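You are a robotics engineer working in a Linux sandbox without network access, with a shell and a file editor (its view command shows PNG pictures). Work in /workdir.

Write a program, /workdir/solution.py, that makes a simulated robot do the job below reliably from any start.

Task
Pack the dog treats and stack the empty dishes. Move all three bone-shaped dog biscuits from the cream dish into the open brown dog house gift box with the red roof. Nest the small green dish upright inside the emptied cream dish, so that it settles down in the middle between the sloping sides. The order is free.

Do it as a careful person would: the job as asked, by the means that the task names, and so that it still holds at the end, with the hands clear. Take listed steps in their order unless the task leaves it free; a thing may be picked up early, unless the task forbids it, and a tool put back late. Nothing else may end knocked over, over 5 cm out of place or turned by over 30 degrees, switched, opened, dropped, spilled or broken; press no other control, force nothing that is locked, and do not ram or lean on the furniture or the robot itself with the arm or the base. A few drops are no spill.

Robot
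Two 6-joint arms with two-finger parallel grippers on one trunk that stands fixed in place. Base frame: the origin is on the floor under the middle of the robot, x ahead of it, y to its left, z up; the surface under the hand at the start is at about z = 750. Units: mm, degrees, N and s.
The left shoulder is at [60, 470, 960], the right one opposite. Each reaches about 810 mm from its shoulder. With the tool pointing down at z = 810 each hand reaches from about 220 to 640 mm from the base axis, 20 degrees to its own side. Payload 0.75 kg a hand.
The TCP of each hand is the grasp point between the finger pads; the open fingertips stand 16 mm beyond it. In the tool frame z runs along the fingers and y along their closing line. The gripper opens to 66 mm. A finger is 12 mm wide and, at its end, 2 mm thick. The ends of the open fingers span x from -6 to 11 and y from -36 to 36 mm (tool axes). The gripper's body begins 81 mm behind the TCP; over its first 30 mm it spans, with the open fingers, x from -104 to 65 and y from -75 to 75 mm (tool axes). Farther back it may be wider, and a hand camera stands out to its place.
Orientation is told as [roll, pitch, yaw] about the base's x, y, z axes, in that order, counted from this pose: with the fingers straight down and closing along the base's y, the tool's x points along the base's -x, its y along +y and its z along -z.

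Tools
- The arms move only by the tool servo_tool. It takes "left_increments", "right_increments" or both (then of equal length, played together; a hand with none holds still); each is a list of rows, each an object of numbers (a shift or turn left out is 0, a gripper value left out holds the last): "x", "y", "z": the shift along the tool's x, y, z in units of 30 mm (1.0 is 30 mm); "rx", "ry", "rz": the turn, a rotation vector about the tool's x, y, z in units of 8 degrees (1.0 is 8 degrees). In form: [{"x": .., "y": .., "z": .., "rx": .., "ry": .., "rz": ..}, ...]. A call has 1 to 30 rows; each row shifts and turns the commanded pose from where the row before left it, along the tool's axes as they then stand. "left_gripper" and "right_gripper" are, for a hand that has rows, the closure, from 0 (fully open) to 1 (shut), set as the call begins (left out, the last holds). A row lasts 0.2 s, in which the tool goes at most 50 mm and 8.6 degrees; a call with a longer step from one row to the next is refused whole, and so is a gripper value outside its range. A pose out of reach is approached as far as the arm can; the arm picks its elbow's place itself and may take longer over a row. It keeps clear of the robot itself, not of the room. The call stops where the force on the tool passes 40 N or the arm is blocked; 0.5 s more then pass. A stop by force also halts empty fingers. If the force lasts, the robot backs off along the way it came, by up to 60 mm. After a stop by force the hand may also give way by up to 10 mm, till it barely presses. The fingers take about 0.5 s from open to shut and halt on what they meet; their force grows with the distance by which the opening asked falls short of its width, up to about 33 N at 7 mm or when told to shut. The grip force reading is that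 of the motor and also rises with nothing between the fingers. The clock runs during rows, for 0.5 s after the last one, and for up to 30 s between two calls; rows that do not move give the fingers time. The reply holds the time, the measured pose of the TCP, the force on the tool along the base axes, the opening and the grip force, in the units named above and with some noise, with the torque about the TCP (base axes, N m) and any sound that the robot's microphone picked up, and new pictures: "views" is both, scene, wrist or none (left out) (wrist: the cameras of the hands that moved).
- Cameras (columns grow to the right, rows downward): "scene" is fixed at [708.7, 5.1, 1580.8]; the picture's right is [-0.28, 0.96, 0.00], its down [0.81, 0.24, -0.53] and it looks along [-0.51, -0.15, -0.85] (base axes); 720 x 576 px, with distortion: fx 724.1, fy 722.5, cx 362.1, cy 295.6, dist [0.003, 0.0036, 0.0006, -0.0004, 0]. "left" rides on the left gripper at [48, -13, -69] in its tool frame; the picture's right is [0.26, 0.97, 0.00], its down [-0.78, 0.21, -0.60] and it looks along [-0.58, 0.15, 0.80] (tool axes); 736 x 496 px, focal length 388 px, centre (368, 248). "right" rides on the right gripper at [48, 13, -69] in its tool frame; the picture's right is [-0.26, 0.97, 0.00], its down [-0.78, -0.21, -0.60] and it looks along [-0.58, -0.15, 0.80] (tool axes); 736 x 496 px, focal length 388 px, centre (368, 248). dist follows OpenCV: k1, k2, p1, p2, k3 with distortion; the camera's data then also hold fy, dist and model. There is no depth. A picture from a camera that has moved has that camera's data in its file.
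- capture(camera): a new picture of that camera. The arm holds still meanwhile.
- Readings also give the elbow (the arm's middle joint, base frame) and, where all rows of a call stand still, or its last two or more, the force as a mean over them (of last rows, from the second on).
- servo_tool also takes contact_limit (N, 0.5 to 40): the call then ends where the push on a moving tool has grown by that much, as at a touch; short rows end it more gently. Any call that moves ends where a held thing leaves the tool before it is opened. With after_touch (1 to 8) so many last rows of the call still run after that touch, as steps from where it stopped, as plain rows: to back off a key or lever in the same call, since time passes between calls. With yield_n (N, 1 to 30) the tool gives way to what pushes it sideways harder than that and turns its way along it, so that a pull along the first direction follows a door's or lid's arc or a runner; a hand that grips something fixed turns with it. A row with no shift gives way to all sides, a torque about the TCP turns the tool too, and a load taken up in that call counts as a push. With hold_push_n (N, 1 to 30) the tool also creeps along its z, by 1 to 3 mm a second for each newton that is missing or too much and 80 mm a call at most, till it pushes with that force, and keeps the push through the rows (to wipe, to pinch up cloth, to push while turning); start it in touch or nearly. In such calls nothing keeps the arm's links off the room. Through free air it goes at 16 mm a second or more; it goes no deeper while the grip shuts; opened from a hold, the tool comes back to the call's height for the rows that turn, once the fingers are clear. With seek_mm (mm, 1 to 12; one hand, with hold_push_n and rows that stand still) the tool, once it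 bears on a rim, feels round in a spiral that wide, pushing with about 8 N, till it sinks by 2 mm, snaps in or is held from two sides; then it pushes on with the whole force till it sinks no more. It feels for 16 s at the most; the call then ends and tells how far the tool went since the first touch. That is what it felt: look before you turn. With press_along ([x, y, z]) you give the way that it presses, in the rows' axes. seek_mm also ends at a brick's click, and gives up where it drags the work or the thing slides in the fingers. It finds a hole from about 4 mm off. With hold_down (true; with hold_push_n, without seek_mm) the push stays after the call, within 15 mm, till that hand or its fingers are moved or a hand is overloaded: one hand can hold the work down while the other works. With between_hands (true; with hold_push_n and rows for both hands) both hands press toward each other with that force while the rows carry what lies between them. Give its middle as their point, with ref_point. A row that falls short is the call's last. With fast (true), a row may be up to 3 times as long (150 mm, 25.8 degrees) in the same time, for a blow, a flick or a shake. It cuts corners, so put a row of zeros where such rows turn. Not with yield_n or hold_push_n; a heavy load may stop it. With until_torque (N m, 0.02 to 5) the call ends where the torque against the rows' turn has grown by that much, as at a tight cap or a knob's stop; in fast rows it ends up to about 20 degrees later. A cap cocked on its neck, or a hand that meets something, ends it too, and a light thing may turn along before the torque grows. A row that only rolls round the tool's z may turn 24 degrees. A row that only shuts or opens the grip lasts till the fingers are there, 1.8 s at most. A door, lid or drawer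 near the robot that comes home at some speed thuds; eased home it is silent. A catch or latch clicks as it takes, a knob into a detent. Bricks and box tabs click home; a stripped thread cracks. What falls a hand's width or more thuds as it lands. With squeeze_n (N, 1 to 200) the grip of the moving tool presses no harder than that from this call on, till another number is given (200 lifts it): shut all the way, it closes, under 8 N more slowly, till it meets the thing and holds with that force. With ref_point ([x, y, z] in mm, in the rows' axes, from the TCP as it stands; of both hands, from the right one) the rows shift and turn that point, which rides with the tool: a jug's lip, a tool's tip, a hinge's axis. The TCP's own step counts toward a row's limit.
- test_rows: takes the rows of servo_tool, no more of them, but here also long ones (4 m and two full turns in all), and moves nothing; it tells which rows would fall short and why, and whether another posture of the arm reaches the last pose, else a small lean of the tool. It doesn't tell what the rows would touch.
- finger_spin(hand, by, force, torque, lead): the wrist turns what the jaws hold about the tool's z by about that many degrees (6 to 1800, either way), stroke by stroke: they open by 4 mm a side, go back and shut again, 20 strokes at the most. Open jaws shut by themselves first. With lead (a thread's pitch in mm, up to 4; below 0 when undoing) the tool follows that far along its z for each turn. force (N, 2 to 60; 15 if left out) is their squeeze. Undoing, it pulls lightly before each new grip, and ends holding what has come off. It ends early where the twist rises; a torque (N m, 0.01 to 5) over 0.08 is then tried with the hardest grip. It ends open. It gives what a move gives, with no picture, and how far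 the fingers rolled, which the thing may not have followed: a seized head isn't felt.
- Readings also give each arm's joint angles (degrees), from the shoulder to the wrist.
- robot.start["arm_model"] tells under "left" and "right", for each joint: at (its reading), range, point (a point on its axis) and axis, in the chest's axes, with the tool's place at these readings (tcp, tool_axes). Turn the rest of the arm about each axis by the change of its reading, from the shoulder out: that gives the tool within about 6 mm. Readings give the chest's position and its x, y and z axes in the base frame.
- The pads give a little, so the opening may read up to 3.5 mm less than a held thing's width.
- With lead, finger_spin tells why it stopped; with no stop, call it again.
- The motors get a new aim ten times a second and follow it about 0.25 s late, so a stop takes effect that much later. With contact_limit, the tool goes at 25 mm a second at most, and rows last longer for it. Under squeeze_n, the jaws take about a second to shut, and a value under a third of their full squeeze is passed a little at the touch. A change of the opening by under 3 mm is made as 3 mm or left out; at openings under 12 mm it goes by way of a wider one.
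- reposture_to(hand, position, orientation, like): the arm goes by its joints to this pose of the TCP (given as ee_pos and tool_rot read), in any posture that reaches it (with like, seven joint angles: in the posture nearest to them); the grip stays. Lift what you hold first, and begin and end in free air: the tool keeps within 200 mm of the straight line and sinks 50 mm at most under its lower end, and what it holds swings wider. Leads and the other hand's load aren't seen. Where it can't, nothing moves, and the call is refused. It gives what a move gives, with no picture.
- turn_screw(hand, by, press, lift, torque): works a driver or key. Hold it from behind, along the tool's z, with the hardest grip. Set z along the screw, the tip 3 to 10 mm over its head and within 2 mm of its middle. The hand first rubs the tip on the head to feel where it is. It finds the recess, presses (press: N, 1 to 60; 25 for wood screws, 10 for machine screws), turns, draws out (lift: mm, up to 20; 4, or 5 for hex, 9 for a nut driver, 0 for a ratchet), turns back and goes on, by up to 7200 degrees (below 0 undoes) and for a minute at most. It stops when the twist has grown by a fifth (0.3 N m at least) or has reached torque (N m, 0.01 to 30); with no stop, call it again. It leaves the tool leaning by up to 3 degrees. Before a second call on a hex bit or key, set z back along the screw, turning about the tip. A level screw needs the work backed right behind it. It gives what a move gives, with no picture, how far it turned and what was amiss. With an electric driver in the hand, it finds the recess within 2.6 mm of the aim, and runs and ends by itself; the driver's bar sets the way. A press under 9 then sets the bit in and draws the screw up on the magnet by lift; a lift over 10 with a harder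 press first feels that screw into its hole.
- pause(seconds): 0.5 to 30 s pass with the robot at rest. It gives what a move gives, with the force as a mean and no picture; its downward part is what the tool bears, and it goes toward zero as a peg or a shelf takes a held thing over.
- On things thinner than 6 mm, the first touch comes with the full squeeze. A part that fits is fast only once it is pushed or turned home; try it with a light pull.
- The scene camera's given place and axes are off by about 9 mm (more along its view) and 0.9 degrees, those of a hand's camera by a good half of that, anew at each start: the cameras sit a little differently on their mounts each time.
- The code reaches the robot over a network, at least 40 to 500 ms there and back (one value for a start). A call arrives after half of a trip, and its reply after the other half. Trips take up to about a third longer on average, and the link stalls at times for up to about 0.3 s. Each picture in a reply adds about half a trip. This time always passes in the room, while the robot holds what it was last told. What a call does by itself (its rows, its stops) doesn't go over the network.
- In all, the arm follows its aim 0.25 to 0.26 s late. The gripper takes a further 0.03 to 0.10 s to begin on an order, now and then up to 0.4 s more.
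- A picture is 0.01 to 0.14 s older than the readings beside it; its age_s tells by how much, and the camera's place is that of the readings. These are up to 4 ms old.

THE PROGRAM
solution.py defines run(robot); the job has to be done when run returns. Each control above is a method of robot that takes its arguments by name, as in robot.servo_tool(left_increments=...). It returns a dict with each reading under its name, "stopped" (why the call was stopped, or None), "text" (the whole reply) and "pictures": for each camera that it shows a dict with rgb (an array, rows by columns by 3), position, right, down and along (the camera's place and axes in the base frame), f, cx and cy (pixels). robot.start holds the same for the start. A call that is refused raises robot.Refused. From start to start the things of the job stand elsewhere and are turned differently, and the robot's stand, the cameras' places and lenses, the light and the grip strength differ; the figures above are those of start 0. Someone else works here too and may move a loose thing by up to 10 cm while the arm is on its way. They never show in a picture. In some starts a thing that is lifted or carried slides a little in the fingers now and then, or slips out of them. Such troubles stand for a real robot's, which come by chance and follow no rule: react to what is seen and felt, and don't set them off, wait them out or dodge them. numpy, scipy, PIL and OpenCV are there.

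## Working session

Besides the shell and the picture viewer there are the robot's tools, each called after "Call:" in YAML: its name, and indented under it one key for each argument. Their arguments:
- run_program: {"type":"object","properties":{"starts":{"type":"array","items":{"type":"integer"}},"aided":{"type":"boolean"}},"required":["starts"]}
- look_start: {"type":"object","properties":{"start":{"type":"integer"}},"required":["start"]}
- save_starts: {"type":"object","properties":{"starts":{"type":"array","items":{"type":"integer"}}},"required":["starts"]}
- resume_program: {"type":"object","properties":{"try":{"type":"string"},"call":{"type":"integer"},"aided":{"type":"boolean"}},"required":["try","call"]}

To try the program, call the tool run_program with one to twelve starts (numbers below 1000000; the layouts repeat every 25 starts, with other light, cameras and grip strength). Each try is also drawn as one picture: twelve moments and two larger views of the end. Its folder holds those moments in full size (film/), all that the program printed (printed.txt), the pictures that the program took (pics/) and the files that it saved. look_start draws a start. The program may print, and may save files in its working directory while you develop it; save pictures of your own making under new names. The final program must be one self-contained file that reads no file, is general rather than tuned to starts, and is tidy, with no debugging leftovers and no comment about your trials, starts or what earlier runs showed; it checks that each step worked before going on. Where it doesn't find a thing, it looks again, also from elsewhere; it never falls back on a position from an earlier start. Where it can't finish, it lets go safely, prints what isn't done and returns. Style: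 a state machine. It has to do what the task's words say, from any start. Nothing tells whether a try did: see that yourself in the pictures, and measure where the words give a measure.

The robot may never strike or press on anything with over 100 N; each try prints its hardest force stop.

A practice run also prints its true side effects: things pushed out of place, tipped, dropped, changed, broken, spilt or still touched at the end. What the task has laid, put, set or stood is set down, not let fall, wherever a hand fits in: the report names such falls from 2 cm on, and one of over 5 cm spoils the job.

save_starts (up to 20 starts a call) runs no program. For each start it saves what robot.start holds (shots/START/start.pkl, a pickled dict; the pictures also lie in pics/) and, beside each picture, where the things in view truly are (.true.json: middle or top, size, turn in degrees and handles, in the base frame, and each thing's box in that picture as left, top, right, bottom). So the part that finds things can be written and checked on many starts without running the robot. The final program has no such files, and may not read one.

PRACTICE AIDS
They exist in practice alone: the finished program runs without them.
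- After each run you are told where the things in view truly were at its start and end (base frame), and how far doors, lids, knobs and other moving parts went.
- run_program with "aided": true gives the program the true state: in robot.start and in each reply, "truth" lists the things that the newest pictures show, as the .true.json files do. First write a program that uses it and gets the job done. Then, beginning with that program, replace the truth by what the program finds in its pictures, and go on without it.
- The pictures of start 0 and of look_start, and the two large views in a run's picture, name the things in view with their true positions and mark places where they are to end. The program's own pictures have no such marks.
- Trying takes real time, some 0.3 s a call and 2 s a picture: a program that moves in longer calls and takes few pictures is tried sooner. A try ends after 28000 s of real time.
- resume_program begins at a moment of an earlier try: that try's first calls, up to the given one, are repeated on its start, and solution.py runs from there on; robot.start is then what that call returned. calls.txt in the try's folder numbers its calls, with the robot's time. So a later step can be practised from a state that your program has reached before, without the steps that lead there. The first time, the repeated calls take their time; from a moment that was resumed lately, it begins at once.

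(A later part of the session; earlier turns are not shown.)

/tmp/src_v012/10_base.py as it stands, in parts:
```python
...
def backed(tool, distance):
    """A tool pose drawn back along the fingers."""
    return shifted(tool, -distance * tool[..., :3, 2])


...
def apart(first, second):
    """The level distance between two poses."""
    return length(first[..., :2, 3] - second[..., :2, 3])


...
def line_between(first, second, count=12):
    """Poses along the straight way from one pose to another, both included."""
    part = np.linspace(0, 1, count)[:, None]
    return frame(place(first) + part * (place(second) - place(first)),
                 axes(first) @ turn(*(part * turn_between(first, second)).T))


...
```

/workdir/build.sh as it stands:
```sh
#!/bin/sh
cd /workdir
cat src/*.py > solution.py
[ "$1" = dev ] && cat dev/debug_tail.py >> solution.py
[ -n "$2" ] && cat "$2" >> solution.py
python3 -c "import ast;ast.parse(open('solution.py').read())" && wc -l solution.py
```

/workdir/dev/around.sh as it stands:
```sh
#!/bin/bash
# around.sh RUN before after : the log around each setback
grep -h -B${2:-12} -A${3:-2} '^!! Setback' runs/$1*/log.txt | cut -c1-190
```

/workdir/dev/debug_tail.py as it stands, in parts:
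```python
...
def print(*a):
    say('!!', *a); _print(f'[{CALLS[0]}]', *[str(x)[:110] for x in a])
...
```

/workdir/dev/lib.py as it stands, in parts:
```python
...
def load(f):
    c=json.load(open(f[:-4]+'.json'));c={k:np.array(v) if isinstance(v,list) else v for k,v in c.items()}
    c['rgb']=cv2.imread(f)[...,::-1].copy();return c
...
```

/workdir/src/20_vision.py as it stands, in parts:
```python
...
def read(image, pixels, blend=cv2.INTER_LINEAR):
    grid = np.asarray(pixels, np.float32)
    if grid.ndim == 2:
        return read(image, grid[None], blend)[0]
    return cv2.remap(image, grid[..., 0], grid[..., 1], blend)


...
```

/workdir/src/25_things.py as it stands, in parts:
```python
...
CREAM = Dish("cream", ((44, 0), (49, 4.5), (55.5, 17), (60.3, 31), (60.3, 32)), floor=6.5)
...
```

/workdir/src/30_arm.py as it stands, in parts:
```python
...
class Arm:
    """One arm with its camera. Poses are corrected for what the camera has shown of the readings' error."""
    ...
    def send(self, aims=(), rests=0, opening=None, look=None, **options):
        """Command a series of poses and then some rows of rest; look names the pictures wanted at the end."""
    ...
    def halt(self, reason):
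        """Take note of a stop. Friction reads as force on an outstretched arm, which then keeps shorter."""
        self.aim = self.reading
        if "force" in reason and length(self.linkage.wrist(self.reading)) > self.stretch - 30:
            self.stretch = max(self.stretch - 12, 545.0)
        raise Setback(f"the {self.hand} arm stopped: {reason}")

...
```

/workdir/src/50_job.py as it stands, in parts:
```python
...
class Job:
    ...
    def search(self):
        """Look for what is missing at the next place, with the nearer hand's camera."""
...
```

Call:
run_program:
  starts: [30,453,451,425,437,442,435,445,401,421,433]
  aided: true

```text
start 30: the program ran to its end; ended at 167 s after 59 calls; force stops 0; side effects: none; picture: runs/020_start30/film.png
truly, at the start (base frame, mm): dog biscuit middle [328.0, 4.0, 761.0], turned -87.0 degrees; dog house gift box middle [507.0, 74.0, 794.0], turned 72.0 degrees; dog biscuit middle [350.0, 0.0, 761.0], turned -94.0 degrees; dog biscuit middle [372.0, -4.0, 761.0], turned -88.0 degrees; bead dish middle [355.0, -279.0, 765.0], turned 31.0 degrees; treat dish middle [350.0, 0.0, 766.0], turned -90.0 degrees; gift box roof middle [486.0, 80.0, 850.0], turned to 200.0 degrees (shut 0.0, open 200.0); stamping platform lid middle [545.0, 240.0, 764.0], turned to -0.3 degrees (shut 0.0, open 180.0); stamping platform middle [549.0, 240.0, 759.0], turned -90.0 degrees; woof word stamp middle [565.0, 235.0, 760.0], turned 90.0 degrees; white card scrap middle [583.0, -190.0, 750.0], its own corners [[541.0, -135.0, 750.0], [541.0, -243.0, 750.0], [625.0, -244.0, 750.0], [625.0, -136.0, 750.0]], 100% lying open
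truly, at the end (base frame, mm): dog biscuit middle [522.0, 55.0, 755.0], turned -113.0 degrees; dog house gift box middle [507.0, 74.0, 794.0], turned 73.0 degrees; dog biscuit middle [520.0, 59.0, 770.0], turned -91.0 degrees; dog biscuit middle [534.0, 84.0, 760.0], turned -111.0 degrees; bead dish middle [349.0, 6.0, 772.0], turned 79.0 degrees; treat dish middle [348.0, 6.0, 766.0], turned -88.0 degrees; cream card middle [490.0, 430.0, 750.0], its own corners [[450.0, 480.0, 750.0], [457.0, 375.0, 750.0], [531.0, 380.0, 750.0], [523.0, 485.0, 750.0]], 100% lying open; kraft card middle [500.0, 560.0, 750.0], its own corners [[468.0, 615.0, 750.0], [459.0, 511.0, 750.0], [532.0, 504.0, 750.0], [542.0, 609.0, 750.0]], 100% lying open; stamp scrubbing pad middle [520.0, -610.0, 757.0], turned -90.0 degrees; small acrylic block middle [586.0, -320.0, 762.0], turned -85.0 degrees; stamping platform lid middle [545.0, 240.0, 764.0], turned to -0.3 degrees (shut 0.0, open 180.0); stamping platform middle [549.0, 240.0, 759.0], turned -90.0 degrees; woof word stamp middle [565.0, 235.0, 760.0], turned 90.0 degrees; blue card blank middle [650.0, 510.0, 750.0], its own corners [[573.0, 612.0, 750.0], [580.0, 402.0, 750.0], [728.0, 407.0, 750.0], [720.0, 617.0, 750.0]], 100% lying open
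truly, parts that move: gift box roof turns from 0 (shut) to 200 (open) degrees: 200 at the start, 200 to 200 on the way, 200 at the end; stamping platform lid turns from 0 (shut) to 180 (open) degrees: -0.3 at the start, -0.3 to -0.3 on the way, -0.3 at the end
[59] Done: the biscuits are in the box and the green dish is nested in the cream dish.
calls 59 real s 238 cpu s 16

start 453: the program ran to its end; ended at 202 s after 66 calls; force stops 0; side effects: none; picture: runs/020_start453/film.png
truly, at the start (base frame, mm): dog biscuit middle [378.0, 4.0, 761.0], turned -87.0 degrees; dog house gift box middle [568.0, 10.0, 794.0], turned -15.0 degrees; dog biscuit middle [400.0, 0.0, 761.0], turned -94.0 degrees; dog biscuit middle [422.0, -4.0, 761.0], turned -88.0 degrees; bead dish middle [395.0, -257.0, 765.0], turned 100.0 degrees; treat dish middle [400.0, 0.0, 766.0], turned -90.0 degrees; gift box roof middle [573.0, 31.0, 850.0], turned to 200.0 degrees (shut 0.0, open 200.0); white card scrap middle [633.0, -189.0, 750.0], its own corners [[591.0, -135.0, 750.0], [591.0, -243.0, 750.0], [675.0, -244.0, 750.0], [675.0, -136.0, 750.0]], 100% lying open
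truly, at the end (base frame, mm): dog biscuit middle [546.0, -6.0, 755.0], turned 166.0 degrees; dog house gift box middle [568.0, 10.0, 794.0], turned -15.0 degrees; dog biscuit middle [553.0, -9.0, 764.0], turned 164.0 degrees; dog biscuit middle [559.0, 23.0, 755.0], turned 152.0 degrees; bead dish middle [397.0, 0.0, 772.0], turned 136.0 degrees; treat dish middle [400.0, 0.0, 766.0], turned -90.0 degrees; cream card middle [540.0, 430.0, 750.0], its own corners [[499.0, 480.0, 750.0], [507.0, 375.0, 750.0], [581.0, 380.0, 750.0], [573.0, 485.0, 750.0]], 100% lying open; stamp scrubbing pad middle [570.0, -610.0, 757.0], turned -90.0 degrees; small acrylic block middle [636.0, -320.0, 762.0], turned -85.0 degrees; stamping platform lid middle [595.0, 240.0, 764.0], turned to -0.3 degrees (shut 0.0, open 180.0)
truly, parts that move: gift box roof turns from 0 (shut) to 200 (open) degrees: 200 at the start, 200 to 200 on the way, 200 at the end; stamping platform lid turns from 0 (shut) to 180 (open) degrees: -0.3 at the start, -0.3 to -0.3 on the way, -0.3 at the end
[66] Done: the biscuits are in the box and the green dish is nested in the cream dish.
calls 66 real s 280 cpu s 17

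start 451: the program ran to its end; ended at 264 s after 91 calls; force stops 0; side effects: none; picture: runs/020_start451/film.png
truly, at the start (base frame, mm): dog biscuit middle [378.0, -46.0, 761.0], turned -87.0 degrees; dog house gift box middle [542.0, -132.0, 794.0], turned 157.0 degrees; dog biscuit middle [400.0, -50.0, 761.0], turned -94.0 degrees; dog biscuit middle [422.0, -54.0, 761.0], turned -88.0 degrees; bead dish middle [458.0, -255.0, 765.0], turned -87.0 degrees; treat dish middle [400.0, -50.0, 766.0], turned -90.0 degrees; gift box roof middle [533.0, -152.0, 850.0], turned to 200.0 degrees (shut 0.0, open 200.0); stamping platform lid middle [595.0, 190.0, 764.0], turned to -0.3 degrees (shut 0.0, open 180.0); stamping platform middle [599.0, 190.0, 759.0], turned -90.0 degrees; woof word stamp middle [615.0, 185.0, 760.0], turned 90.0 degrees
truly, at the end (base frame, mm): dog house gift box middle [541.0, -132.0, 794.0], turned 157.0 degrees; dog biscuit middle [543.0, -131.0, 755.0], turned -62.0 degrees; dog biscuit middle [522.0, -132.0, 760.0], turned -38.0 degrees; bead dish middle [399.0, -53.0, 772.0], turned -114.0 degrees; treat dish middle [399.0, -54.0, 766.0], turned -91.0 degrees; gift box roof middle [533.0, -152.0, 850.0], turned to 200.0 degrees (shut 0.0, open 200.0); small acrylic block middle [636.0, -370.0, 762.0], turned -85.0 degrees; stamp scrubbing pad middle [570.0, -660.0, 757.0], turned -90.0 degrees
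truly, parts that move: gift box roof turns from 0 (shut) to 200 (open) degrees: 200 at the start, 200 to 200 on the way, 200 at the end; stamping platform lid turns from 0 (shut) to 180 (open) degrees: -0.3 at the start, -0.3 to -0.3 on the way, -0.3 at the end
[38] Setback: the box is no longer where it was
[71] Setback: something is in the way of the fingers
[91] Done: the biscuits are in the box and the green dish is nested in the cream dish.
calls 91 real s 361 cpu s 26

start 425: the program ran to its end; ended at 205 s after 66 calls; force stops 0; side effects: none; picture: runs/020_start425/film.png
truly, at the start (base frame, mm): dog biscuit middle [278.0, 4.0, 761.0], turned -87.0 degrees; dog house gift box middle [491.0, -55.0, 794.0], turned 12.0 degrees; dog biscuit middle [300.0, 0.0, 761.0], turned -94.0 degrees; dog biscuit middle [322.0, -4.0, 761.0], turned -88.0 degrees; bead dish middle [321.0, -293.0, 765.0], turned -139.0 degrees; treat dish middle [300.0, 0.0, 766.0], turned -90.0 degrees; gift box roof middle [487.0, -34.0, 850.0], turned to 200.0 degrees (shut 0.0, open 200.0); stamping platform lid middle [495.0, 240.0, 764.0], turned to -0.3 degrees (shut 0.0, open 180.0); stamping platform middle [499.0, 240.0, 759.0], turned -90.0 degrees; woof word stamp middle [515.0, 235.0, 760.0], turned 90.0 degrees; white card scrap middle [533.0, -190.0, 750.0], its own corners [[491.0, -135.0, 750.0], [491.0, -243.0, 750.0], [575.0, -244.0, 750.0], [575.0, -136.0, 750.0]], 100% lying open; small acrylic block middle [536.0, -320.0, 762.0], turned -85.0 degrees; kraft card offcut middle [675.0, 160.0, 750.0], its own corners [[681.0, 200.0, 750.0], [638.0, 145.0, 750.0], [669.0, 120.0, 750.0], [712.0, 175.0, 750.0]], 100% lying open
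truly, at the end (base frame, mm): dog biscuit middle [495.0, -78.0, 755.0], turned 7.0 degrees; dog house gift box middle [491.0, -55.0, 794.0], turned 11.0 degrees; dog biscuit middle [488.0, -52.0, 755.0], turned -47.0 degrees; dog biscuit middle [493.0, -80.0, 764.0], turned 3.0 degrees; bead dish middle [303.0, -6.0, 772.0], turned -172.0 degrees; treat dish middle [302.0, -5.0, 766.0], turned -92.0 degrees; stamp scrubbing pad middle [470.0, -610.0, 757.0], turned -90.0 degrees; small acrylic block middle [536.0, -320.0, 762.0], turned -85.0 degrees; stamping platform lid middle [495.0, 240.0, 764.0], turned to -0.3 degrees (shut 0.0, open 180.0); stamping platform middle [499.0, 240.0, 759.0], turned -90.0 degrees; woof word stamp middle [515.0, 235.0, 760.0], turned 90.0 degrees; stamp case lid middle [619.0, -615.0, 766.0], turned to -0.0 degrees (shut 0.0, open 178.0); large acrylic block middle [623.0, -303.0, 758.0], turned 90.0 degrees; bone stamp middle [640.0, -573.0, 756.0], turned -90.0 degrees; stamp case middle [617.0, -615.0, 754.0], turned -90.0 degrees
truly, parts that move: gift box roof turns from 0 (shut) to 200 (open) degrees: 200 at the start, 200 to 200 on the way, 200 at the end; stamping platform lid turns from 0 (shut) to 180 (open) degrees: -0.3 at the start, -0.3 to -0.3 on the way, -0.3 at the end; stamp case lid turns from 0 (shut) to 178 (open) degrees: -0 at the start, -0 to -0 on the way, -0 at the end
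[66] Done: the biscuits are in the box and the green dish is nested in the cream dish.
calls 66 real s 285 cpu s 17

start 437: the program ran to its end; ended at 196 s after 67 calls; force stops 0; side effects: none; picture: runs/020_start437/film.png
truly, at the start (base frame, mm): dog biscuit middle [278.0, -46.0, 761.0], turned -87.0 degrees; dog house gift box middle [430.0, -22.0, 794.0], turned -48.0 degrees; dog biscuit middle [300.0, -50.0, 761.0], turned -94.0 degrees; dog biscuit middle [322.0, -54.0, 761.0], turned -88.0 degrees; bead dish middle [322.0, -188.0, 765.0], turned -12.0 degrees; treat dish middle [300.0, -50.0, 766.0], turned -90.0 degrees; gift box roof middle [445.0, -7.0, 850.0], turned to 200.0 degrees (shut 0.0, open 200.0); stamping platform lid middle [495.0, 190.0, 764.0], turned to -0.3 degrees (shut 0.0, open 180.0); stamping platform middle [499.0, 190.0, 759.0], turned -90.0 degrees; woof word stamp middle [515.0, 185.0, 760.0], turned 90.0 degrees; cream card middle [440.0, 380.0, 750.0], its own corners [[400.0, 430.0, 750.0], [407.0, 325.0, 750.0], [481.0, 330.0, 750.0], [473.0, 435.0, 750.0]], 100% lying open; kraft card offcut middle [675.0, 110.0, 750.0], its own corners [[681.0, 150.0, 750.0], [638.0, 95.0, 750.0], [669.0, 70.0, 750.0], [712.0, 125.0, 750.0]], 100% lying open; white card scrap middle [533.0, -240.0, 750.0], its own corners [[491.0, -185.0, 750.0], [491.0, -293.0, 750.0], [575.0, -294.0, 750.0], [575.0, -186.0, 750.0]], 100% lying open
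truly, at the end (base frame, mm): dog house gift box middle [430.0, -22.0, 794.0], turned -48.0 degrees; bead dish middle [303.0, -61.0, 772.0], turned -6.0 degrees; treat dish middle [302.0, -61.0, 766.0], turned -88.0 degrees; small acrylic block middle [536.0, -370.0, 762.0], turned -85.0 degrees; stamp scrubbing pad middle [470.0, -660.0, 757.0], turned -90.0 degrees; black ink pad middle [629.0, -454.0, 760.0], turned -109.0 degrees; dog stamp middle [622.0, -352.0, 769.0], turned -90.0 degrees; black ink pad lid middle [629.0, -454.0, 755.0], turned -109.0 degrees; white card scrap middle [533.0, -240.0, 750.0], its own corners [[491.0, -185.0, 750.0], [491.0, -293.0, 750.0], [575.0, -294.0, 750.0], [575.0, -186.0, 750.0]], 100% lying open; large acrylic block middle [623.0, -353.0, 758.0], turned 90.0 degrees
truly, parts that move: gift box roof turns from 0 (shut) to 200 (open) degrees: 200 at the start, 200 to 200 on the way, 200 at the end; stamping platform lid turns from 0 (shut) to 180 (open) degrees: -0.3 at the start, -0.3 to -0.3 on the way, -0.3 at the end
[45] Setback: the green dish is no longer where it was
[67] Done: the biscuits are in the box and the green dish is nested in the cream dish.
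calls 67 real s 273 cpu s 19

start 442: the program ran to its end; ended at 181 s after 66 calls; force stops 0; side effects: none; picture: runs/020_start442/film.png
truly, at the start (base frame, mm): dog biscuit middle [328.0, 4.0, 761.0], turned -87.0 degrees; dog house gift box middle [505.0, 36.0, 794.0], turned 37.0 degrees; dog biscuit middle [350.0, 0.0, 761.0], turned -94.0 degrees; dog biscuit middle [372.0, -4.0, 761.0], turned -88.0 degrees; bead dish middle [406.0, -233.0, 765.0], turned 47.0 degrees; treat dish middle [350.0, 0.0, 766.0], turned -90.0 degrees; gift box roof middle [492.0, 53.0, 850.0], turned to 200.0 degrees (shut 0.0, open 200.0); stamping platform lid middle [545.0, 240.0, 764.0], turned to -0.3 degrees (shut 0.0, open 180.0); stamping platform middle [549.0, 240.0, 759.0], turned -90.0 degrees
truly, at the end (base frame, mm): dog house gift box middle [505.0, 36.0, 794.0], turned 37.0 degrees; dog biscuit middle [502.0, 52.0, 755.0], turned 50.0 degrees; bead dish middle [345.0, 10.0, 772.0], turned 83.0 degrees; treat dish middle [348.0, 11.0, 766.0], turned -92.0 degrees; stamp scrubbing pad middle [520.0, -610.0, 757.0], turned -90.0 degrees; small acrylic block middle [586.0, -320.0, 762.0], turned -85.0 degrees; stamping platform lid middle [545.0, 240.0, 764.0], turned to -0.3 degrees (shut 0.0, open 180.0); stamping platform middle [549.0, 240.0, 759.0], turned -90.0 degrees; woof word stamp middle [565.0, 235.0, 760.0], turned 90.0 degrees
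truly, parts that move: gift box roof turns from 0 (shut) to 200 (open) degrees: 200 at the start, 200 to 200 on the way, 200 at the end; stamping platform lid turns from 0 (shut) to 180 (open) degrees: -0.3 at the start, -0.3 to -0.3 on the way, -0.3 at the end
[66] Done: the biscuits are in the box and the green dish is nested in the cream dish.
calls 66 real s 256 cpu s 18

start 435: the program ran to its end; ended at 193 s after 69 calls; force stops 0; side effects: none; picture: runs/020_start435/film.png
truly, at the start (base frame, mm): dog biscuit middle [328.0, 54.0, 761.0], turned -87.0 degrees; dog house gift box middle [537.0, 77.0, 794.0], turned 24.0 degrees; dog biscuit middle [350.0, 50.0, 761.0], turned -94.0 degrees; dog biscuit middle [372.0, 46.0, 761.0], turned -88.0 degrees; bead dish middle [337.0, -154.0, 765.0], turned -143.0 degrees; treat dish middle [350.0, 50.0, 766.0], turned -90.0 degrees; gift box roof middle [528.0, 97.0, 850.0], turned to 200.0 degrees (shut 0.0, open 200.0); stamping platform lid middle [545.0, 290.0, 764.0], turned to -0.3 degrees (shut 0.0, open 180.0); stamping platform middle [549.0, 290.0, 759.0], turned -90.0 degrees; woof word stamp middle [565.0, 285.0, 760.0], turned 90.0 degrees; cream card middle [490.0, 480.0, 750.0], its own corners [[449.0, 530.0, 750.0], [457.0, 425.0, 750.0], [531.0, 430.0, 750.0], [523.0, 535.0, 750.0]], 100% lying open; kraft card offcut middle [725.0, 210.0, 750.0], its own corners [[731.0, 250.0, 750.0], [688.0, 195.0, 750.0], [719.0, 170.0, 750.0], [762.0, 225.0, 750.0]], 100% lying open
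truly, at the end (base frame, mm): dog biscuit middle [541.0, 58.0, 755.0], turned -159.0 degrees; dog house gift box middle [537.0, 77.0, 794.0], turned 24.0 degrees; dog biscuit middle [554.0, 59.0, 764.0], turned 18.0 degrees; dog biscuit middle [536.0, 76.0, 759.0], turned -151.0 degrees; bead dish middle [349.0, 51.0, 772.0], turned -53.0 degrees; treat dish middle [350.0, 50.0, 766.0], turned -90.0 degrees; cream card middle [490.0, 480.0, 750.0], its own corners [[449.0, 530.0, 750.0], [457.0, 425.0, 750.0], [531.0, 430.0, 750.0], [523.0, 535.0, 750.0]], 100% lying open; stamp scrubbing pad middle [520.0, -560.0, 757.0], turned -90.0 degrees; stamping platform lid middle [545.0, 290.0, 764.0], turned to -0.3 degrees (shut 0.0, open 180.0); stamping platform middle [549.0, 290.0, 759.0], turned -90.0 degrees; woof word stamp middle [565.0, 285.0, 760.0], turned 90.0 degrees; small acrylic block middle [586.0, -270.0, 762.0], turned -85.0 degrees
truly, parts that move: gift box roof turns from 0 (shut) to 200 (open) degrees: 200 at the start, 200 to 200 on the way, 200 at the end; stamping platform lid turns from 0 (shut) to 180 (open) degrees: -0.3 at the start, -0.3 to -0.3 on the way, -0.3 at the end
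[33] Setback: the fingers closed on nothing
[69] Done: the biscuits are in the box and the green dish is nested in the cream dish.
calls 69 real s 256 cpu s 19

start 445: the program ran to its end; ended at 187 s after 63 calls; force stops 0; side effects: none; picture: runs/020_start445/film.png
truly, at the start (base frame, mm): dog biscuit middle [328.0, 4.0, 761.0], turned -87.0 degrees; dog house gift box middle [504.0, -68.0, 794.0], turned -6.0 degrees; dog biscuit middle [350.0, 0.0, 761.0], turned -94.0 degrees; dog biscuit middle [372.0, -4.0, 761.0], turned -88.0 degrees; bead dish middle [359.0, -269.0, 765.0], turned 116.0 degrees; treat dish middle [350.0, 0.0, 766.0], turned -90.0 degrees; gift box roof middle [506.0, -46.0, 850.0], turned to 200.0 degrees (shut 0.0, open 200.0); small acrylic block middle [586.0, -320.0, 762.0], turned -85.0 degrees; white card scrap middle [583.0, -190.0, 750.0], its own corners [[541.0, -135.0, 750.0], [541.0, -243.0, 750.0], [625.0, -244.0, 750.0], [625.0, -136.0, 750.0]], 100% lying open; stamping platform lid middle [545.0, 240.0, 764.0], turned to -0.3 degrees (shut 0.0, open 180.0); stamping platform middle [549.0, 240.0, 759.0], turned -90.0 degrees; dog stamp middle [672.0, -302.0, 769.0], turned -90.0 degrees; woof word stamp middle [565.0, 235.0, 760.0], turned 90.0 degrees
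truly, at the end (base frame, mm): dog biscuit middle [501.0, -84.0, 755.0], turned 176.0 degrees; dog house gift box middle [504.0, -68.0, 794.0], turned -6.0 degrees; dog biscuit middle [503.0, -88.0, 764.0], turned 175.0 degrees; dog biscuit middle [503.0, -86.0, 773.0], turned 174.0 degrees; bead dish middle [350.0, 17.0, 772.0], turned 158.0 degrees; treat dish middle [350.0, 16.0, 766.0], turned -91.0 degrees; cream card middle [490.0, 430.0, 750.0], its own corners [[450.0, 480.0, 750.0], [457.0, 375.0, 750.0], [531.0, 380.0, 750.0], [523.0, 485.0, 750.0]], 100% lying open; kraft card middle [500.0, 560.0, 750.0], its own corners [[468.0, 615.0, 750.0], [459.0, 511.0, 750.0], [532.0, 504.0, 750.0], [542.0, 609.0, 750.0]], 100% lying open; stamp scrubbing pad middle [520.0, -610.0, 757.0], turned -90.0 degrees; small acrylic block middle [586.0, -320.0, 762.0], turned -85.0 degrees; stamping platform lid middle [545.0, 240.0, 764.0], turned to -0.3 degrees (shut 0.0, open 180.0); stamping platform middle [549.0, 240.0, 759.0], turned -90.0 degrees; woof word stamp middle [565.0, 235.0, 760.0], turned 90.0 degrees; blue card blank middle [650.0, 510.0, 750.0], its own corners [[573.0, 612.0, 750.0], [580.0, 402.0, 750.0], [728.0, 407.0, 750.0], [720.0, 617.0, 750.0]], 100% lying open
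truly, parts that move: gift box roof turns from 0 (shut) to 200 (open) degrees: 200 at the start, 200 to 200 on the way, 200 at the end; stamping platform lid turns from 0 (shut) to 180 (open) degrees: -0.3 at the start, -0.3 to -0.3 on the way, -0.3 at the end
[63] Done: the biscuits are in the box and the green dish is nested in the cream dish.
calls 63 real s 261 cpu s 18

start 401: the program ran to its end; ended at 183 s after 62 calls; force stops 0; side effects: none; picture: runs/020_start401/film.png
truly, at the start (base frame, mm): dog biscuit middle [378.0, -46.0, 761.0], turned -87.0 degrees; dog house gift box middle [542.0, -132.0, 794.0], turned 157.0 degrees; dog biscuit middle [400.0, -50.0, 761.0], turned -94.0 degrees; dog biscuit middle [422.0, -54.0, 761.0], turned -88.0 degrees; bead dish middle [458.0, -255.0, 765.0], turned -87.0 degrees; treat dish middle [400.0, -50.0, 766.0], turned -90.0 degrees; gift box roof middle [533.0, -152.0, 850.0], turned to 200.0 degrees (shut 0.0, open 200.0); stamping platform lid middle [595.0, 190.0, 764.0], turned to -0.3 degrees (shut 0.0, open 180.0); stamping platform middle [599.0, 190.0, 759.0], turned -90.0 degrees; woof word stamp middle [615.0, 185.0, 760.0], turned 90.0 degrees
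truly, at the end (base frame, mm): dog house gift box middle [542.0, -132.0, 794.0], turned 157.0 degrees; dog biscuit middle [545.0, -110.0, 773.0], turned 162.0 degrees; bead dish middle [403.0, -52.0, 772.0], turned -101.0 degrees; treat dish middle [401.0, -54.0, 766.0], turned -89.0 degrees; cream card middle [540.0, 380.0, 750.0], its own corners [[500.0, 430.0, 750.0], [507.0, 325.0, 750.0], [581.0, 330.0, 750.0], [573.0, 435.0, 750.0]], 100% lying open; gift box roof middle [533.0, -152.0, 850.0], turned to 200.0 degrees (shut 0.0, open 200.0); small acrylic block middle [636.0, -370.0, 762.0], turned -85.0 degrees; stamp scrubbing pad middle [570.0, -660.0, 757.0], turned -90.0 degrees
truly, parts that move: gift box roof turns from 0 (shut) to 200 (open) degrees: 200 at the start, 200 to 200 on the way, 200 at the end; stamping platform lid turns from 0 (shut) to 180 (open) degrees: -0.3 at the start, -0.3 to -0.3 on the way, -0.3 at the end
[62] Done: the biscuits are in the box and the green dish is nested in the cream dish.
calls 62 real s 266 cpu s 18

start 421: the program ran to its end; ended at 167 s after 60 calls; force stops 0; side effects: none; picture: runs/020_start421/film.png
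truly, at the start (base frame, mm): dog biscuit middle [278.0, 54.0, 761.0], turned -87.0 degrees; dog house gift box middle [507.0, 86.0, 794.0], turned -36.0 degrees; dog biscuit middle [300.0, 50.0, 761.0], turned -94.0 degrees; dog biscuit middle [322.0, 46.0, 761.0], turned -88.0 degrees; bead dish middle [285.0, -95.0, 765.0], turned -108.0 degrees; treat dish middle [300.0, 50.0, 766.0], turned -90.0 degrees; gift box roof middle [520.0, 103.0, 850.0], turned to 200.0 degrees (shut 0.0, open 200.0); stamping platform lid middle [495.0, 290.0, 764.0], turned to -0.3 degrees (shut 0.0, open 180.0); stamping platform middle [499.0, 290.0, 759.0], turned -90.0 degrees; woof word stamp middle [515.0, 285.0, 760.0], turned 90.0 degrees; cream card middle [440.0, 480.0, 750.0], its own corners [[399.0, 530.0, 750.0], [407.0, 425.0, 750.0], [481.0, 430.0, 750.0], [473.0, 535.0, 750.0]], 100% lying open; kraft card offcut middle [675.0, 210.0, 750.0], its own corners [[681.0, 250.0, 750.0], [638.0, 195.0, 750.0], [669.0, 170.0, 750.0], [712.0, 225.0, 750.0]], 100% lying open; white card scrap middle [533.0, -139.0, 750.0], its own corners [[491.0, -85.0, 750.0], [491.0, -193.0, 750.0], [575.0, -194.0, 750.0], [575.0, -86.0, 750.0]], 100% lying open
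truly, at the end (base frame, mm): dog biscuit middle [501.0, 66.0, 755.0], turned -36.0 degrees; dog house gift box middle [507.0, 86.0, 794.0], turned -36.0 degrees; dog biscuit middle [505.0, 68.0, 764.0], turned 145.0 degrees; dog biscuit middle [504.0, 65.0, 773.0], turned -38.0 degrees; bead dish middle [303.0, 32.0, 772.0], turned -108.0 degrees; treat dish middle [301.0, 34.0, 766.0], turned -91.0 degrees; stamp scrubbing pad middle [470.0, -560.0, 757.0], turned -90.0 degrees; stamping platform lid middle [495.0, 290.0, 764.0], turned to -0.3 degrees (shut 0.0, open 180.0); stamping platform middle [499.0, 290.0, 759.0], turned -90.0 degrees; woof word stamp middle [515.0, 285.0, 760.0], turned 90.0 degrees; small acrylic block middle [536.0, -270.0, 762.0], turned -85.0 degrees; stamp case lid middle [619.0, -565.0, 766.0], turned to -0.0 degrees (shut 0.0, open 178.0); black ink pad middle [630.0, -353.0, 760.0], turned -109.0 degrees; mister pump head middle [600.0, -725.0, 861.0], slid to -0.0 (shut 0.0, open 5.0); stamp case middle [617.0, -565.0, 754.0], turned -90.0 degrees; black ink pad lid middle [630.0, -353.0, 755.0], turned -109.0 degrees
truly, parts that move: gift box roof turns from 0 (shut) to 200 (open) degrees: 200 at the start, 200 to 200 on the way, 200 at the end; stamping platform lid turns from 0 (shut) to 180 (open) degrees: -0.3 at the start, -0.3 to -0.3 on the way, -0.3 at the end; stamp case lid turns from 0 (shut) to 178 (open) degrees: -0 at the start, -0 to -0 on the way, -0 at the end; mister pump head slides from 0 (shut) to 5 (open) mm: -0 at the start, -0 to -0 on the way, -0 at the end
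[60] Done: the biscuits are in the box and the green dish is nested in the cream dish.
calls 60 real s 234 cpu s 18

start 433: the program ran to its end; ended at 178 s after 59 calls; force stops 0; side effects: none; picture: runs/020_start433/film.png
truly, at the start (base frame, mm): dog biscuit middle [328.0, 4.0, 761.0], turned -87.0 degrees; dog house gift box middle [555.0, -36.0, 794.0], turned -137.0 degrees; dog biscuit middle [350.0, 0.0, 761.0], turned -94.0 degrees; dog biscuit middle [372.0, -4.0, 761.0], turned -88.0 degrees; bead dish middle [325.0, -296.0, 765.0], turned 82.0 degrees; treat dish middle [350.0, 0.0, 766.0], turned -90.0 degrees; gift box roof middle [570.0, -51.0, 850.0], turned to 200.0 degrees (shut 0.0, open 200.0); white card scrap middle [583.0, -190.0, 750.0], its own corners [[541.0, -135.0, 750.0], [541.0, -243.0, 750.0], [625.0, -244.0, 750.0], [625.0, -136.0, 750.0]], 100% lying open; small acrylic block middle [586.0, -320.0, 762.0], turned -85.0 degrees; dog stamp middle [672.0, -302.0, 769.0], turned -90.0 degrees; large acrylic block middle [673.0, -303.0, 758.0], turned 90.0 degrees; stamping platform lid middle [545.0, 240.0, 764.0], turned to -0.3 degrees (shut 0.0, open 180.0)
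truly, at the end (base frame, mm): dog house gift box middle [555.0, -35.0, 794.0], turned -137.0 degrees; bead dish middle [351.0, -1.0, 772.0], turned 131.0 degrees; treat dish middle [350.0, 0.0, 766.0], turned -90.0 degrees; cream card middle [490.0, 430.0, 750.0], its own corners [[450.0, 480.0, 750.0], [457.0, 375.0, 750.0], [531.0, 380.0, 750.0], [523.0, 485.0, 750.0]], 100% lying open; kraft card middle [500.0, 560.0, 750.0], its own corners [[468.0, 615.0, 750.0], [459.0, 511.0, 750.0], [532.0, 504.0, 750.0], [542.0, 609.0, 750.0]], 100% lying open; stamp scrubbing pad middle [520.0, -610.0, 757.0], turned -90.0 degrees; small acrylic block middle [586.0, -320.0, 762.0], turned -85.0 degrees; stamping platform lid middle [545.0, 240.0, 764.0], turned to -0.3 degrees (shut 0.0, open 180.0); stamping platform middle [549.0, 240.0, 759.0], turned -90.0 degrees; woof word stamp middle [565.0, 235.0, 760.0], turned 90.0 degrees; blue card blank middle [650.0, 510.0, 750.0], its own corners [[573.0, 612.0, 750.0], [580.0, 402.0, 750.0], [728.0, 407.0, 750.0], [720.0, 617.0, 750.0]], 100% lying open
truly, parts that move: gift box roof turns from 0 (shut) to 200 (open) degrees: 200 at the start, 200 to 200 on the way, 200 at the end; stamping platform lid turns from 0 (shut) to 180 (open) degrees: -0.3 at the start, -0.3 to -0.3 on the way, -0.3 at the end
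[59] Done: the biscuits are in the box and the green dish is nested in the cream dish.
calls 59 real s 248 cpu s 19
```

```bash
cd /workdir; dev/around.sh 020_start451 9 0 | cut -c1-170; cat > dev/t_end.py <<'E'
"""aided runs: where the biscuits and dishes were last reported"""
import glob,sys,ast,numpy as np
for run in sorted(sum([glob.glob(f'runs/{a}*') for a in sys.argv[1:]],[])):
    cur={};L=open(run+'/log.txt').read().split('\n');out=[];st=''
    for l in L:
        if l.startswith('   truth'):
            d=ast.literal_eval(l[9:])
            if 'dog biscu' in d and len(d['dog biscu'])==3: cur['all']=d['dog biscu']
            cur.update(d)
    b=cur['dog house'][0];a=np.radians(b[3]);R=np.array([[np.cos(a),np.sin(a)],[-np.sin(a),np.cos(a)]])
    rel=[(*(R@(np.array(p[:2])-b[:2])).round().astype(int).tolist(),int(p[2])) for p in cur.get('all',[])]
    g,c=cur['bead dish'][0],cur['treat dis'][0]
    print(run[5:],'IN' if all(abs(x)<38 and abs(y)<33 and z<800 for x,y,z in rel) else '??',rel,'nest',round(float(np.hypot(g[0]-c[0],g[1]-c[1])),1),g[2],g[4],'setdowns',sum(l=='## set_dish' for l in L))
E
python3 -m dev.t_end 020 015; python3 -m dev.stats 020 | tail -30; ls runs/020_start30
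```

```text
      again x1 BISCUIT [423.4 -35.7 801.2] d [-0.1 -1.1 -0.5] yaw 94.0 tilt 0.9 sup 1.00 shown 0.81
      load True [ 3.1  0.4 15.9] z [-20.6  -0.5 -53.5] 
## reach_box
   plan cost 69 at [553.3 -87.5 853.2] lean 67 opening 23 standoffs [110.  22.]
   truth {'dog biscu': [(552.0, -109.0, 755.0, 155.0, 0), (544.0, -131.0, 755.0, -62.0, 0), (515.0, 3.0, 875.0, -20.0, 51)]}
[38] t=118 l to [517.    6.9 896.5] err [-2.2  2.9 -3.6] rot 0.8 q [ -36.   42.   84. -104.   31.   69.] F [-14.  13.   4.] op 14.8 11.5
      again x1 BISCUIT [518.   -3.7 884.3] d [ 0.9 -0.9  0.2] yaw 161.1 tilt 53.0 sup 1.00 shown 0.81
      load True [ 3.   0.4 16.1] z [-20.7  -0.4 -53.4] 
      AGAIN FAILED x7 BOX [ 557.  -133.   764.9] d [ -6.  -10.2   3.7] yaw 160.9 tilt 2.6 sup 0.12 shown 0.53
!! Setback: the box is no longer where it was
--
[68] t=211 l to [430.2  17.8 829.1] err [ 0.4 -0.   0.1] rot 0.5 q [-43.  51.  59. -25.  65. -16.] F [-16.  16.   3.] op 17.8 0.1
      again x1 GREEN [400.8 -40.7 760.8] d [-6.6 -1.5  4.3] yaw -0.0 tilt 1.4 sup 0.91 shown 0.49
[69] t=212 l to [421.9  15.7 834.3] err [ 0.5 -1.9 -2. ] rot 0.6 q [-44.  49.  60. -24.  63. -17.] F [ 22. -19.  -5.] op 17.8 0.1
      again x1 GREEN [400.6 -40.6 760.4] d [-0.2  0.1 -0.3] yaw 0.0 tilt 1.7 sup 0.88 shown 0.55
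## take_dish
   truth {'bead dish': [(399.0, -49.0, 772.0, -103.0, 0)], 'treat dis': [(399.0, -50.0, 766.0, -90.0, 0)]}
[70] t=214 l to [418.3   3.9 802.5] err [ 2.2 -2.2  4.4] rot 0.4 q [-46.  53.  59. -24.  61. -17.] F [-12.  14.   6.] op 17.8 0.0
   truth {'bead dish': [(400.0, -52.0, 772.0, -104.0, 0)], 'treat dis': [(399.0, -54.0, 766.0, -91.0, 0)]}
[71] t=215 l to [417.3   0.1 792.2] err [ 5.4 -2.2 14.6] rot 1.4 q [-46.  53.  58. -24.  60. -17.] F [-14.  20.  16.] op 17.6 0.0
!! Setback: something is in the way of the fingers
015_start25 IN [(4, -17, 755), (16, -18, 773), (2, -13, 764)] nest 1.0 772.0 0 setdowns 1
015_start26 IN [(-4, 1, 759), (8, -19, 755), (6, -24, 764)] nest 6.7 772.0 0 setdowns 2
015_start27 IN [(2, -21, 755), (4, -2, 759), (2, -16, 764)] nest 3.0 772.0 0 setdowns 1
015_start28 IN [(3, 8, 755), (0, -7, 755), (4, -24, 755)] nest 2.0 772.0 0 setdowns 1
015_start29 IN [(-10, -12, 755), (-11, -18, 764), (-10, -16, 773)] nest 2.2 772.0 0 setdowns 1
015_start30 IN [(-1, -19, 755), (8, -18, 764), (7, -26, 773)] nest 275.0 765.0 0 setdowns 0
015_start31 IN [(-19, -4, 759), (0, -20, 755), (2, -24, 764)] nest 3.0 772.0 0 setdowns 1
015_start32 IN [(-4, -22, 764), (-3, -18, 755), (-2, -17, 773)] nest 2.0 772.0 0 setdowns 1
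015_start33 ?? [(139, -183, 761), (6, -16, 755), (112, -147, 761)] nest 1.0 772.0 0 setdowns 1
015_start34 IN [(-17, -17, 764), (-11, -24, 755), (10, 8, 759)] nest 3.2 772.0 0 setdowns 1
015_start35 ?? [(-1, -22, 755), (-183, 46, 761), (-164, 34, 761)] nest 1.4 772.0 0 setdowns 1
015_start36 IN [(1, -19, 773), (3, -18, 755), (2, -18, 764)] nest 4.2 772.0 0 setdowns 1
020_start30 IN [(-14, -20, 755), (-11, -17, 770), (17, -23, 760)] nest 1.0 772.0 0 setdowns 1
020_start401 IN [(4, -19, 755), (7, -19, 764), (6, -21, 773)] nest 2.8 772.0 0 setdowns 1
020_start421 IN [(7, -20, 755), (9, -16, 764), (10, -19, 773)] nest 2.8 772.0 0 setdowns 1
020_start425 IN [(0, -23, 755), (-2, 4, 755), (-3, -25, 764)] nest 1.4 772.0 0 setdowns 1
020_start433 IN [(3, -15, 755), (5, -22, 764), (4, -19, 773)] nest 1.4 772.0 0 setdowns 1
020_start435 IN [(-4, -19, 755), (8, -23, 764), (-1, -1, 759)] nest 1.4 772.0 0 setdowns 1
020_start437 ?? [(5, -23, 755), (10, -24, 764), (-14, -39, 891)] nest 1.0 772.0 0 setdowns 1
020_start442 IN [(5, -26, 764), (10, -23, 755), (7, 15, 755)] nest 3.2 772.0 0 setdowns 1
020_start445 IN [(-1, -16, 755), (1, -20, 764), (1, -18, 773)] nest 1.0 772.0 0 setdowns 1
020_start451 IN [(-1, -25, 755), (-1, -2, 755), (17, 7, 760)] nest 1.0 772.0 0 setdowns 2
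020_start453 IN [(-17, -21, 755), (-10, -22, 764), (-12, 10, 755)] nest 3.0 772.0 0 setdowns 1
020_start30 BIS92 BIS'70 BOX100 BOX'80 CRE81 CRE'81 GRE75 GRE'68 |F35 cost60 bz [13.3 14.2 13.1] dep [19.5 17.4] lean [21.3] []
020_start401 BIS91 BIS'73 BOX97 BOX'95 CRE87 CRE'60 GRE87 GRE'90 |F28 cost50 bz [13.4 13.2 13.9] dep [16.8 13.5] lean [20.6] []
020_start421 BIS96 BIS'81 BOX99 BOX'91 CRE92 CRE'88 GRE81 GRE'86 |F27 cost50 bz [13.9 14.  13.9] dep [14.5 14.7] lean [20.4] ['noload@reach_box']
020_start425 BIS97 BIS'68 BOX100 BOX'96 CRE92 CRE'89 GRE96 GRE'87 |F26 cost66 bz [13.4 14.  15. ] dep [15.5 15.4] lean [21.] ['noload@take_biscuit', 'noload@reach_box']
020_start433 BIS95 BIS'77 BOX98 BOX'91 CRE88 CRE'92 GRE96 GRE'87 |F30 cost39 bz [13.4 13.6 13.8] dep [13.5 14. ] lean [20.5] ['noload@take_biscuit', 'noload@reach_box', 'noload@reach_box', 'noload@reach_box']
020_start435 BIS93 BIS'81 BOX97 BOX'98 CRE89 CRE'54 GRE84 GRE'85 |F28 cost51 bz [12.6 12.7 13.3] dep [17.5 16.5] lean [19.7] ["None ['heard: thud']", 'the fingers closed on nothing']
020_start437 BIS93 BIS'82 BOX98 BOX'85 CRE89 CRE'86 GRE89 GRE'91 |F32 cost136 bz [14.1 14.1 17.5] dep [13.9 16.1] lean [20.7] ['noload@reach_box', 'noload@reach_box', 'noload@reach_box', 'noload@reach_box', 'noload@reach_box', 'noload@reach_box', 'the green dish is no longer where it w']
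020_start442 BIS95 BIS'95 BOX99 BOX'96 CRE85 CRE'85 GRE93 GRE'87 |F28 cost51 bz [14.5 14.5 15.1] dep [18.2 16.3] lean [24.1] []
020_start445 BIS88 BIS'70 BOX100 BOX'85 CRE88 CRE'74 GRE83 GRE'82 |F28 cost38 bz [14.1 14.2 14.3] dep [19.  15.8] lean [22.6] ['noload@reach_box']
020_start451 BIS77 BIS'87 BOX99 BOX'76 CRE73 CRE'85 GRE78 GRE'86 |F35 cost124 bz [16.4 15.4 15.9] dep [16.7 11. ] lean [20.1] ['noload@reach_box', 'the box is no longer where it was', 'something is in the way of the fingers']
020_start453 BIS88 BIS'70 BOX97 BOX'93 CRE84 CRE'78 GRE66 GRE'88 |F32 cost57 bz [16.3 15.  16.7] dep [15.  11.4] lean [17.4] ["None ['heard: thud']"]
calls.txt
film
film.png
log.pkl
log.txt
pics
printed.txt
solution.py
```

```bash
cd /workdir; for r in 020_start437 020_start433 020_start425; do grep -B2 'load False' runs/$r/log.txt | grep -v '^--' | cut -c1-140 | grep -v 'load False' | head -8; echo; done; grep -E "truth.*dog biscu|## release" runs/020_start437/log.txt | tail -7 | cut -c1-150;  grep -E "truth.*dog biscu|## release" runs/015_start33/log.txt | tail -7| cut -c1-150
```

```text
[9] t=30 l to [399.4 -21.1 900. ] err [-1.3  0.2 -1.7] rot 0.3 q [ -57.   42.   57.    4.   65. -104.] F [-4.  4.  4.] op 35.6 9.5
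      AGAIN FAILED x5 BISCUIT [398.8 -25.5 884.7] d [ 0.   0.2 -0.5] yaw 135.0 tilt 17.3 sup 0.61 shown 0.76
[10] t=32 l to [409.7 -27.6 860. ] err [-2.2  0.5 -0.3] rot 0.4 q [ -56.   47.   56.    5.   62. -105.] F [-13.  19.   0.] op 35.6 9.9
      AGAIN FAILED x5 BISCUIT [408.3 -31.6 846.1] d [-0.1  0.3 -0.5] yaw 134.5 tilt 18.2 sup 0.30 shown 0.77
[21] t=60 l to [396.7 -24.9 901.4] err [-2.6  0.6 -2. ] rot 0.4 q [ -59.   42.   58.   10.   64. -111.] F [-10.  19.  -0.] op 35.6 10.0
      AGAIN FAILED x5 BISCUIT [394.8 -29.9 885.6] d [-1.6 -0.7 -0.4] yaw 136.1 tilt 19.6 sup 0.64 shown 0.79
[22] t=62 l to [412.5 -30.  855.4] err [-1.2  0.2 -2. ] rot 0.4 q [ -58.   48.   55.   10.   61. -110.] F [-12.  20.   2.] op 35.6 10.2
      AGAIN FAILED x5 BISCUIT [411.4 -36.5 838.9] d [-2.2 -1.8 -1. ] yaw 135.7 tilt 19.8 sup 0.29 shown 0.79

[8] t=28 l to [333.5  10.8 824.3] err [-0.  -0.7  2.7] rot 0.3 q [-60.  47.  64.   3.  71. -62.] F [ 0. -1. -8.] op 35.5 10.4
      AGAIN FAILED x5 BISCUIT [330.4  10.1 815.2] d [0.8 0.1 1.7] yaw 88.6 tilt 4.7 sup 0.59 shown 0.76
[10] t=36 l to [529.2  -9.7 838.2] err [ 0.1  0.9 -3. ] rot 0.6 q [-46.  55.  50.  -0.  44.   2.] F [-18.  20.   2.] op 35.5 9.6
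      AGAIN FAILED x5 BISCUIT [532.5 -12.5 821.4] d [ 1.  -0.6 -0.3] yaw 42.6 tilt 32.8 sup 0.27 shown 0.77
[22] t=71 l to [528.5 -10.5 840.1] err [-0.7  1.1 -1.8] rot 0.5 q [-45.  55.  51.  -3.  44.   1.] F [-12.  12.   3.] op 35.5 10.1
      AGAIN FAILED x5 BISCUIT [530.2 -13.1 824.5] d [ 0.6 -0.1 -0.5] yaw 43.8 tilt 33.7 sup 0.32 shown 0.73
[34] t=106 l to [527.7 -10.1 839.7] err [-0.7 -0.6 -3. ] rot 0.5 q [-45.  55.  51.  -3.  43.   3.] F [-19.  19.   1.] op 35.5 9.7
      AGAIN FAILED x5 BISCUIT [529.4 -14.2 823.1] d [1.1 0.7 0.1] yaw 41.8 tilt 29.6 sup 0.45 shown 0.76

[9] t=34 l to [285.9   8.5 824.6] err [1.6 0.3 0.1] rot 0.1 q [-65.  42.  73.   2.  66. -65.] F [ 0.  0. -8.] op 35.6 10.4
      AGAIN FAILED x5 BISCUIT [284.    9.3 809.9] d [ 0.5  0.5 -1.5] yaw 90.1 tilt 2.7 sup 0.67 shown 0.79
[13] t=46 l to [479.  -53.7 870.5] err [ 0.  -0.1 -0.1] rot 0.3 q [ -48.   50.   56.  -19.   40. -131.] F [-17.  18.   0.] op 35.3 10.5
      AGAIN FAILED x5 BISCUIT [481.7 -66.5 862.4] d [-0.2 -1.5  0. ] yaw -171.5 tilt 39.9 sup 0.62 shown 0.76

   truth {'dog biscu': [(419.0, -45.0, 764.0, -49.0, 0), (413.0, -40.0, 840.0, -45.0, 19)]}
## release_biscuit
   truth {'dog biscu': [(419.0, -45.0, 764.0, -49.0, 0), (415.0, -43.0, 830.0, -46.0, 20)]}
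   truth {'dog biscu': [(419.0, -45.0, 764.0, -49.0, 0), (419.0, -43.0, 820.0, -46.0, 19)]}
   truth {'dog biscu': [(422.0, -45.0, 764.0, -52.0, 0), (424.0, -45.0, 773.0, -48.0, 0)]}
   truth {'dog biscu': [(416.0, -41.0, 755.0, -54.0, 0), (424.0, -45.0, 773.0, -48.0, 0)]}
   truth {'dog biscu': [(424.0, -45.0, 773.0, -48.0, 0)]}
   truth {'dog biscu': [(509.0, 15.0, 886.0, -138.0, 32)]}
   truth {'dog biscu': [(530.0, -14.0, 825.0, -137.0, 33)]}
## release_biscuit
   truth {'dog biscu': [(534.0, -19.0, 817.0, -138.0, 31)]}
   truth {'dog biscu': [(539.0, -23.0, 807.0, -138.0, 31)]}
   truth {'dog biscu': [(530.0, -17.0, 759.0, -137.0, 90)]}
   truth {'dog biscu': [(539.0, -27.0, 755.0, -137.0, 0), (544.0, -31.0, 764.0, 55.0, 0)]}
```

```bash
cd /workdir; python3 -m dev.show 020_start433 2 0.8 8 10; cp /tmp/a.png /tmp/b.png;  python3 -m dev.show 020_start437 2 0.8 9 10; python3 -c "
import cv2,numpy as np
cv2.imwrite('/tmp/a.png',np.vstack([cv2.imread('/tmp/b.png'),cv2.imread('/tmp/a.png')]))"; grep -B3 -A1 'plan cost 1[0-9][0-9]' runs/020_start437/log.txt | cut -c1-150
```

```text
## reach_dish
[43] t=122 l to [ 332.6 -102.4  936.2] err [-2.  -1.5 -1.1] rot 0.5 q [-63.  43.  50.  -7.  61. 106.] F [-7. 12.  2.] op 44.6 0.1
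      found GREEN [ 328.  -184.2  749.7]  yaw 2.3 tilt 1.0 sup 0.92 shown 1.00
   plan cost 136 at [ 304.9 -147.8  778.1] lean 22 opening 24 standoffs [45]
   truth {'bead dish': [(272.0, -193.0, 765.0, -12.0, 0)]}
```

View /tmp/a.png

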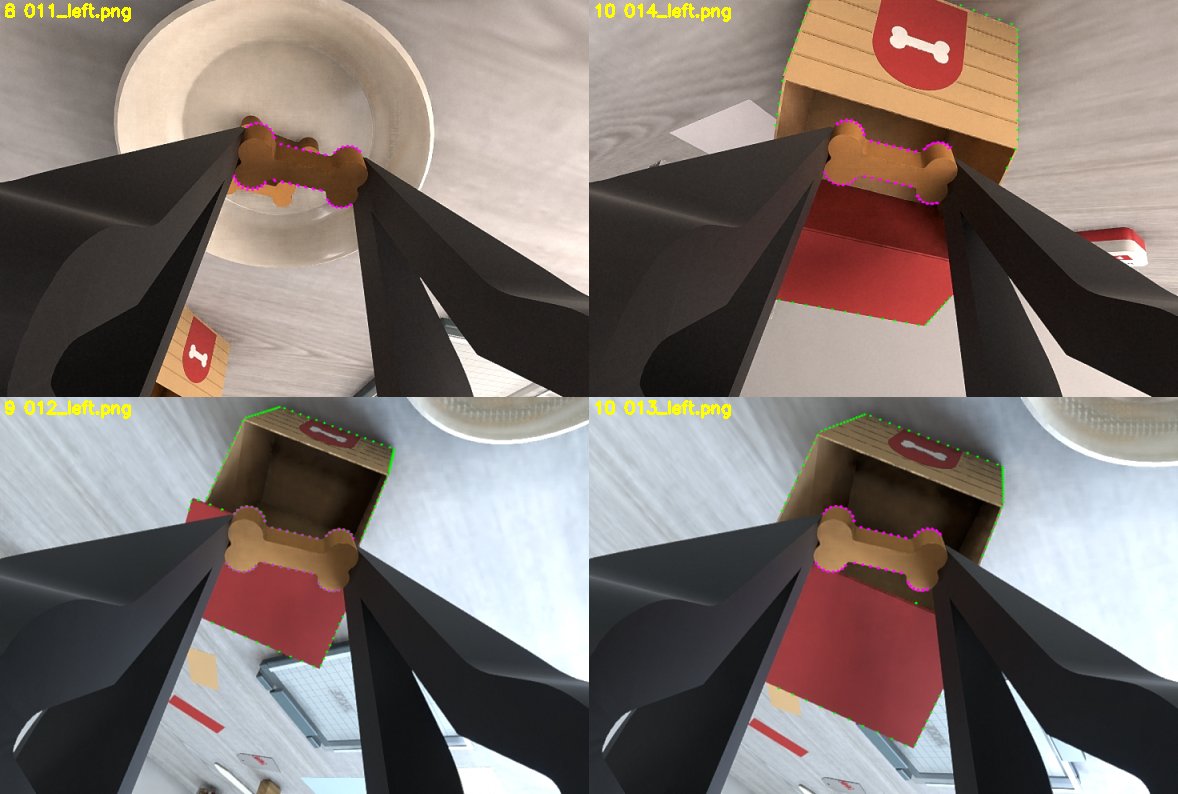

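```bash
cd /workdir; cat > dev/fault.py <<'E'

# ---- development: make the held dish fall at a distance from the cream dish's middle, to try the recovery
import os, re
_m = re.search(r'start(\d+)', os.getcwd()); START = int(_m.group(1)) if _m else -1
FAULT = dict(at={0: 28, 1: 38, 2: 48, 3: 58, 4: 68, 5: 80}[START % 6])
_follow2 = Arm.follow
def follow2(s, way, speed, **k):
    state = next((t[3:] for t in reversed(TXT) if t.startswith('## ')), '')
    if FAULT['at'] and state == 'centre_dish':
        n = np.argmax(apart(way @ s.load.pose, s.things[CREAM]) < FAULT['at'])
        _follow2(s, way[:n + 1], speed)
        print('FAULT', START, FAULT.pop('at')); FAULT['at'] = None
        s.send(rests=4, opening=s.opening + 18); _follow2(s, line_between(s.pose, backed(s.pose, 30)), 50); s.send(rests=5, opening=0, look='wrist')
        s.reply = dict(s.reply, stopped='the held thing left the tool'); s.halt(s.reply['stopped'])
    _follow2(s, way, speed, **k)
Arm.follow = follow2
E
./build.sh dev dev/fault.py
```

```text
1734 solution.py
```

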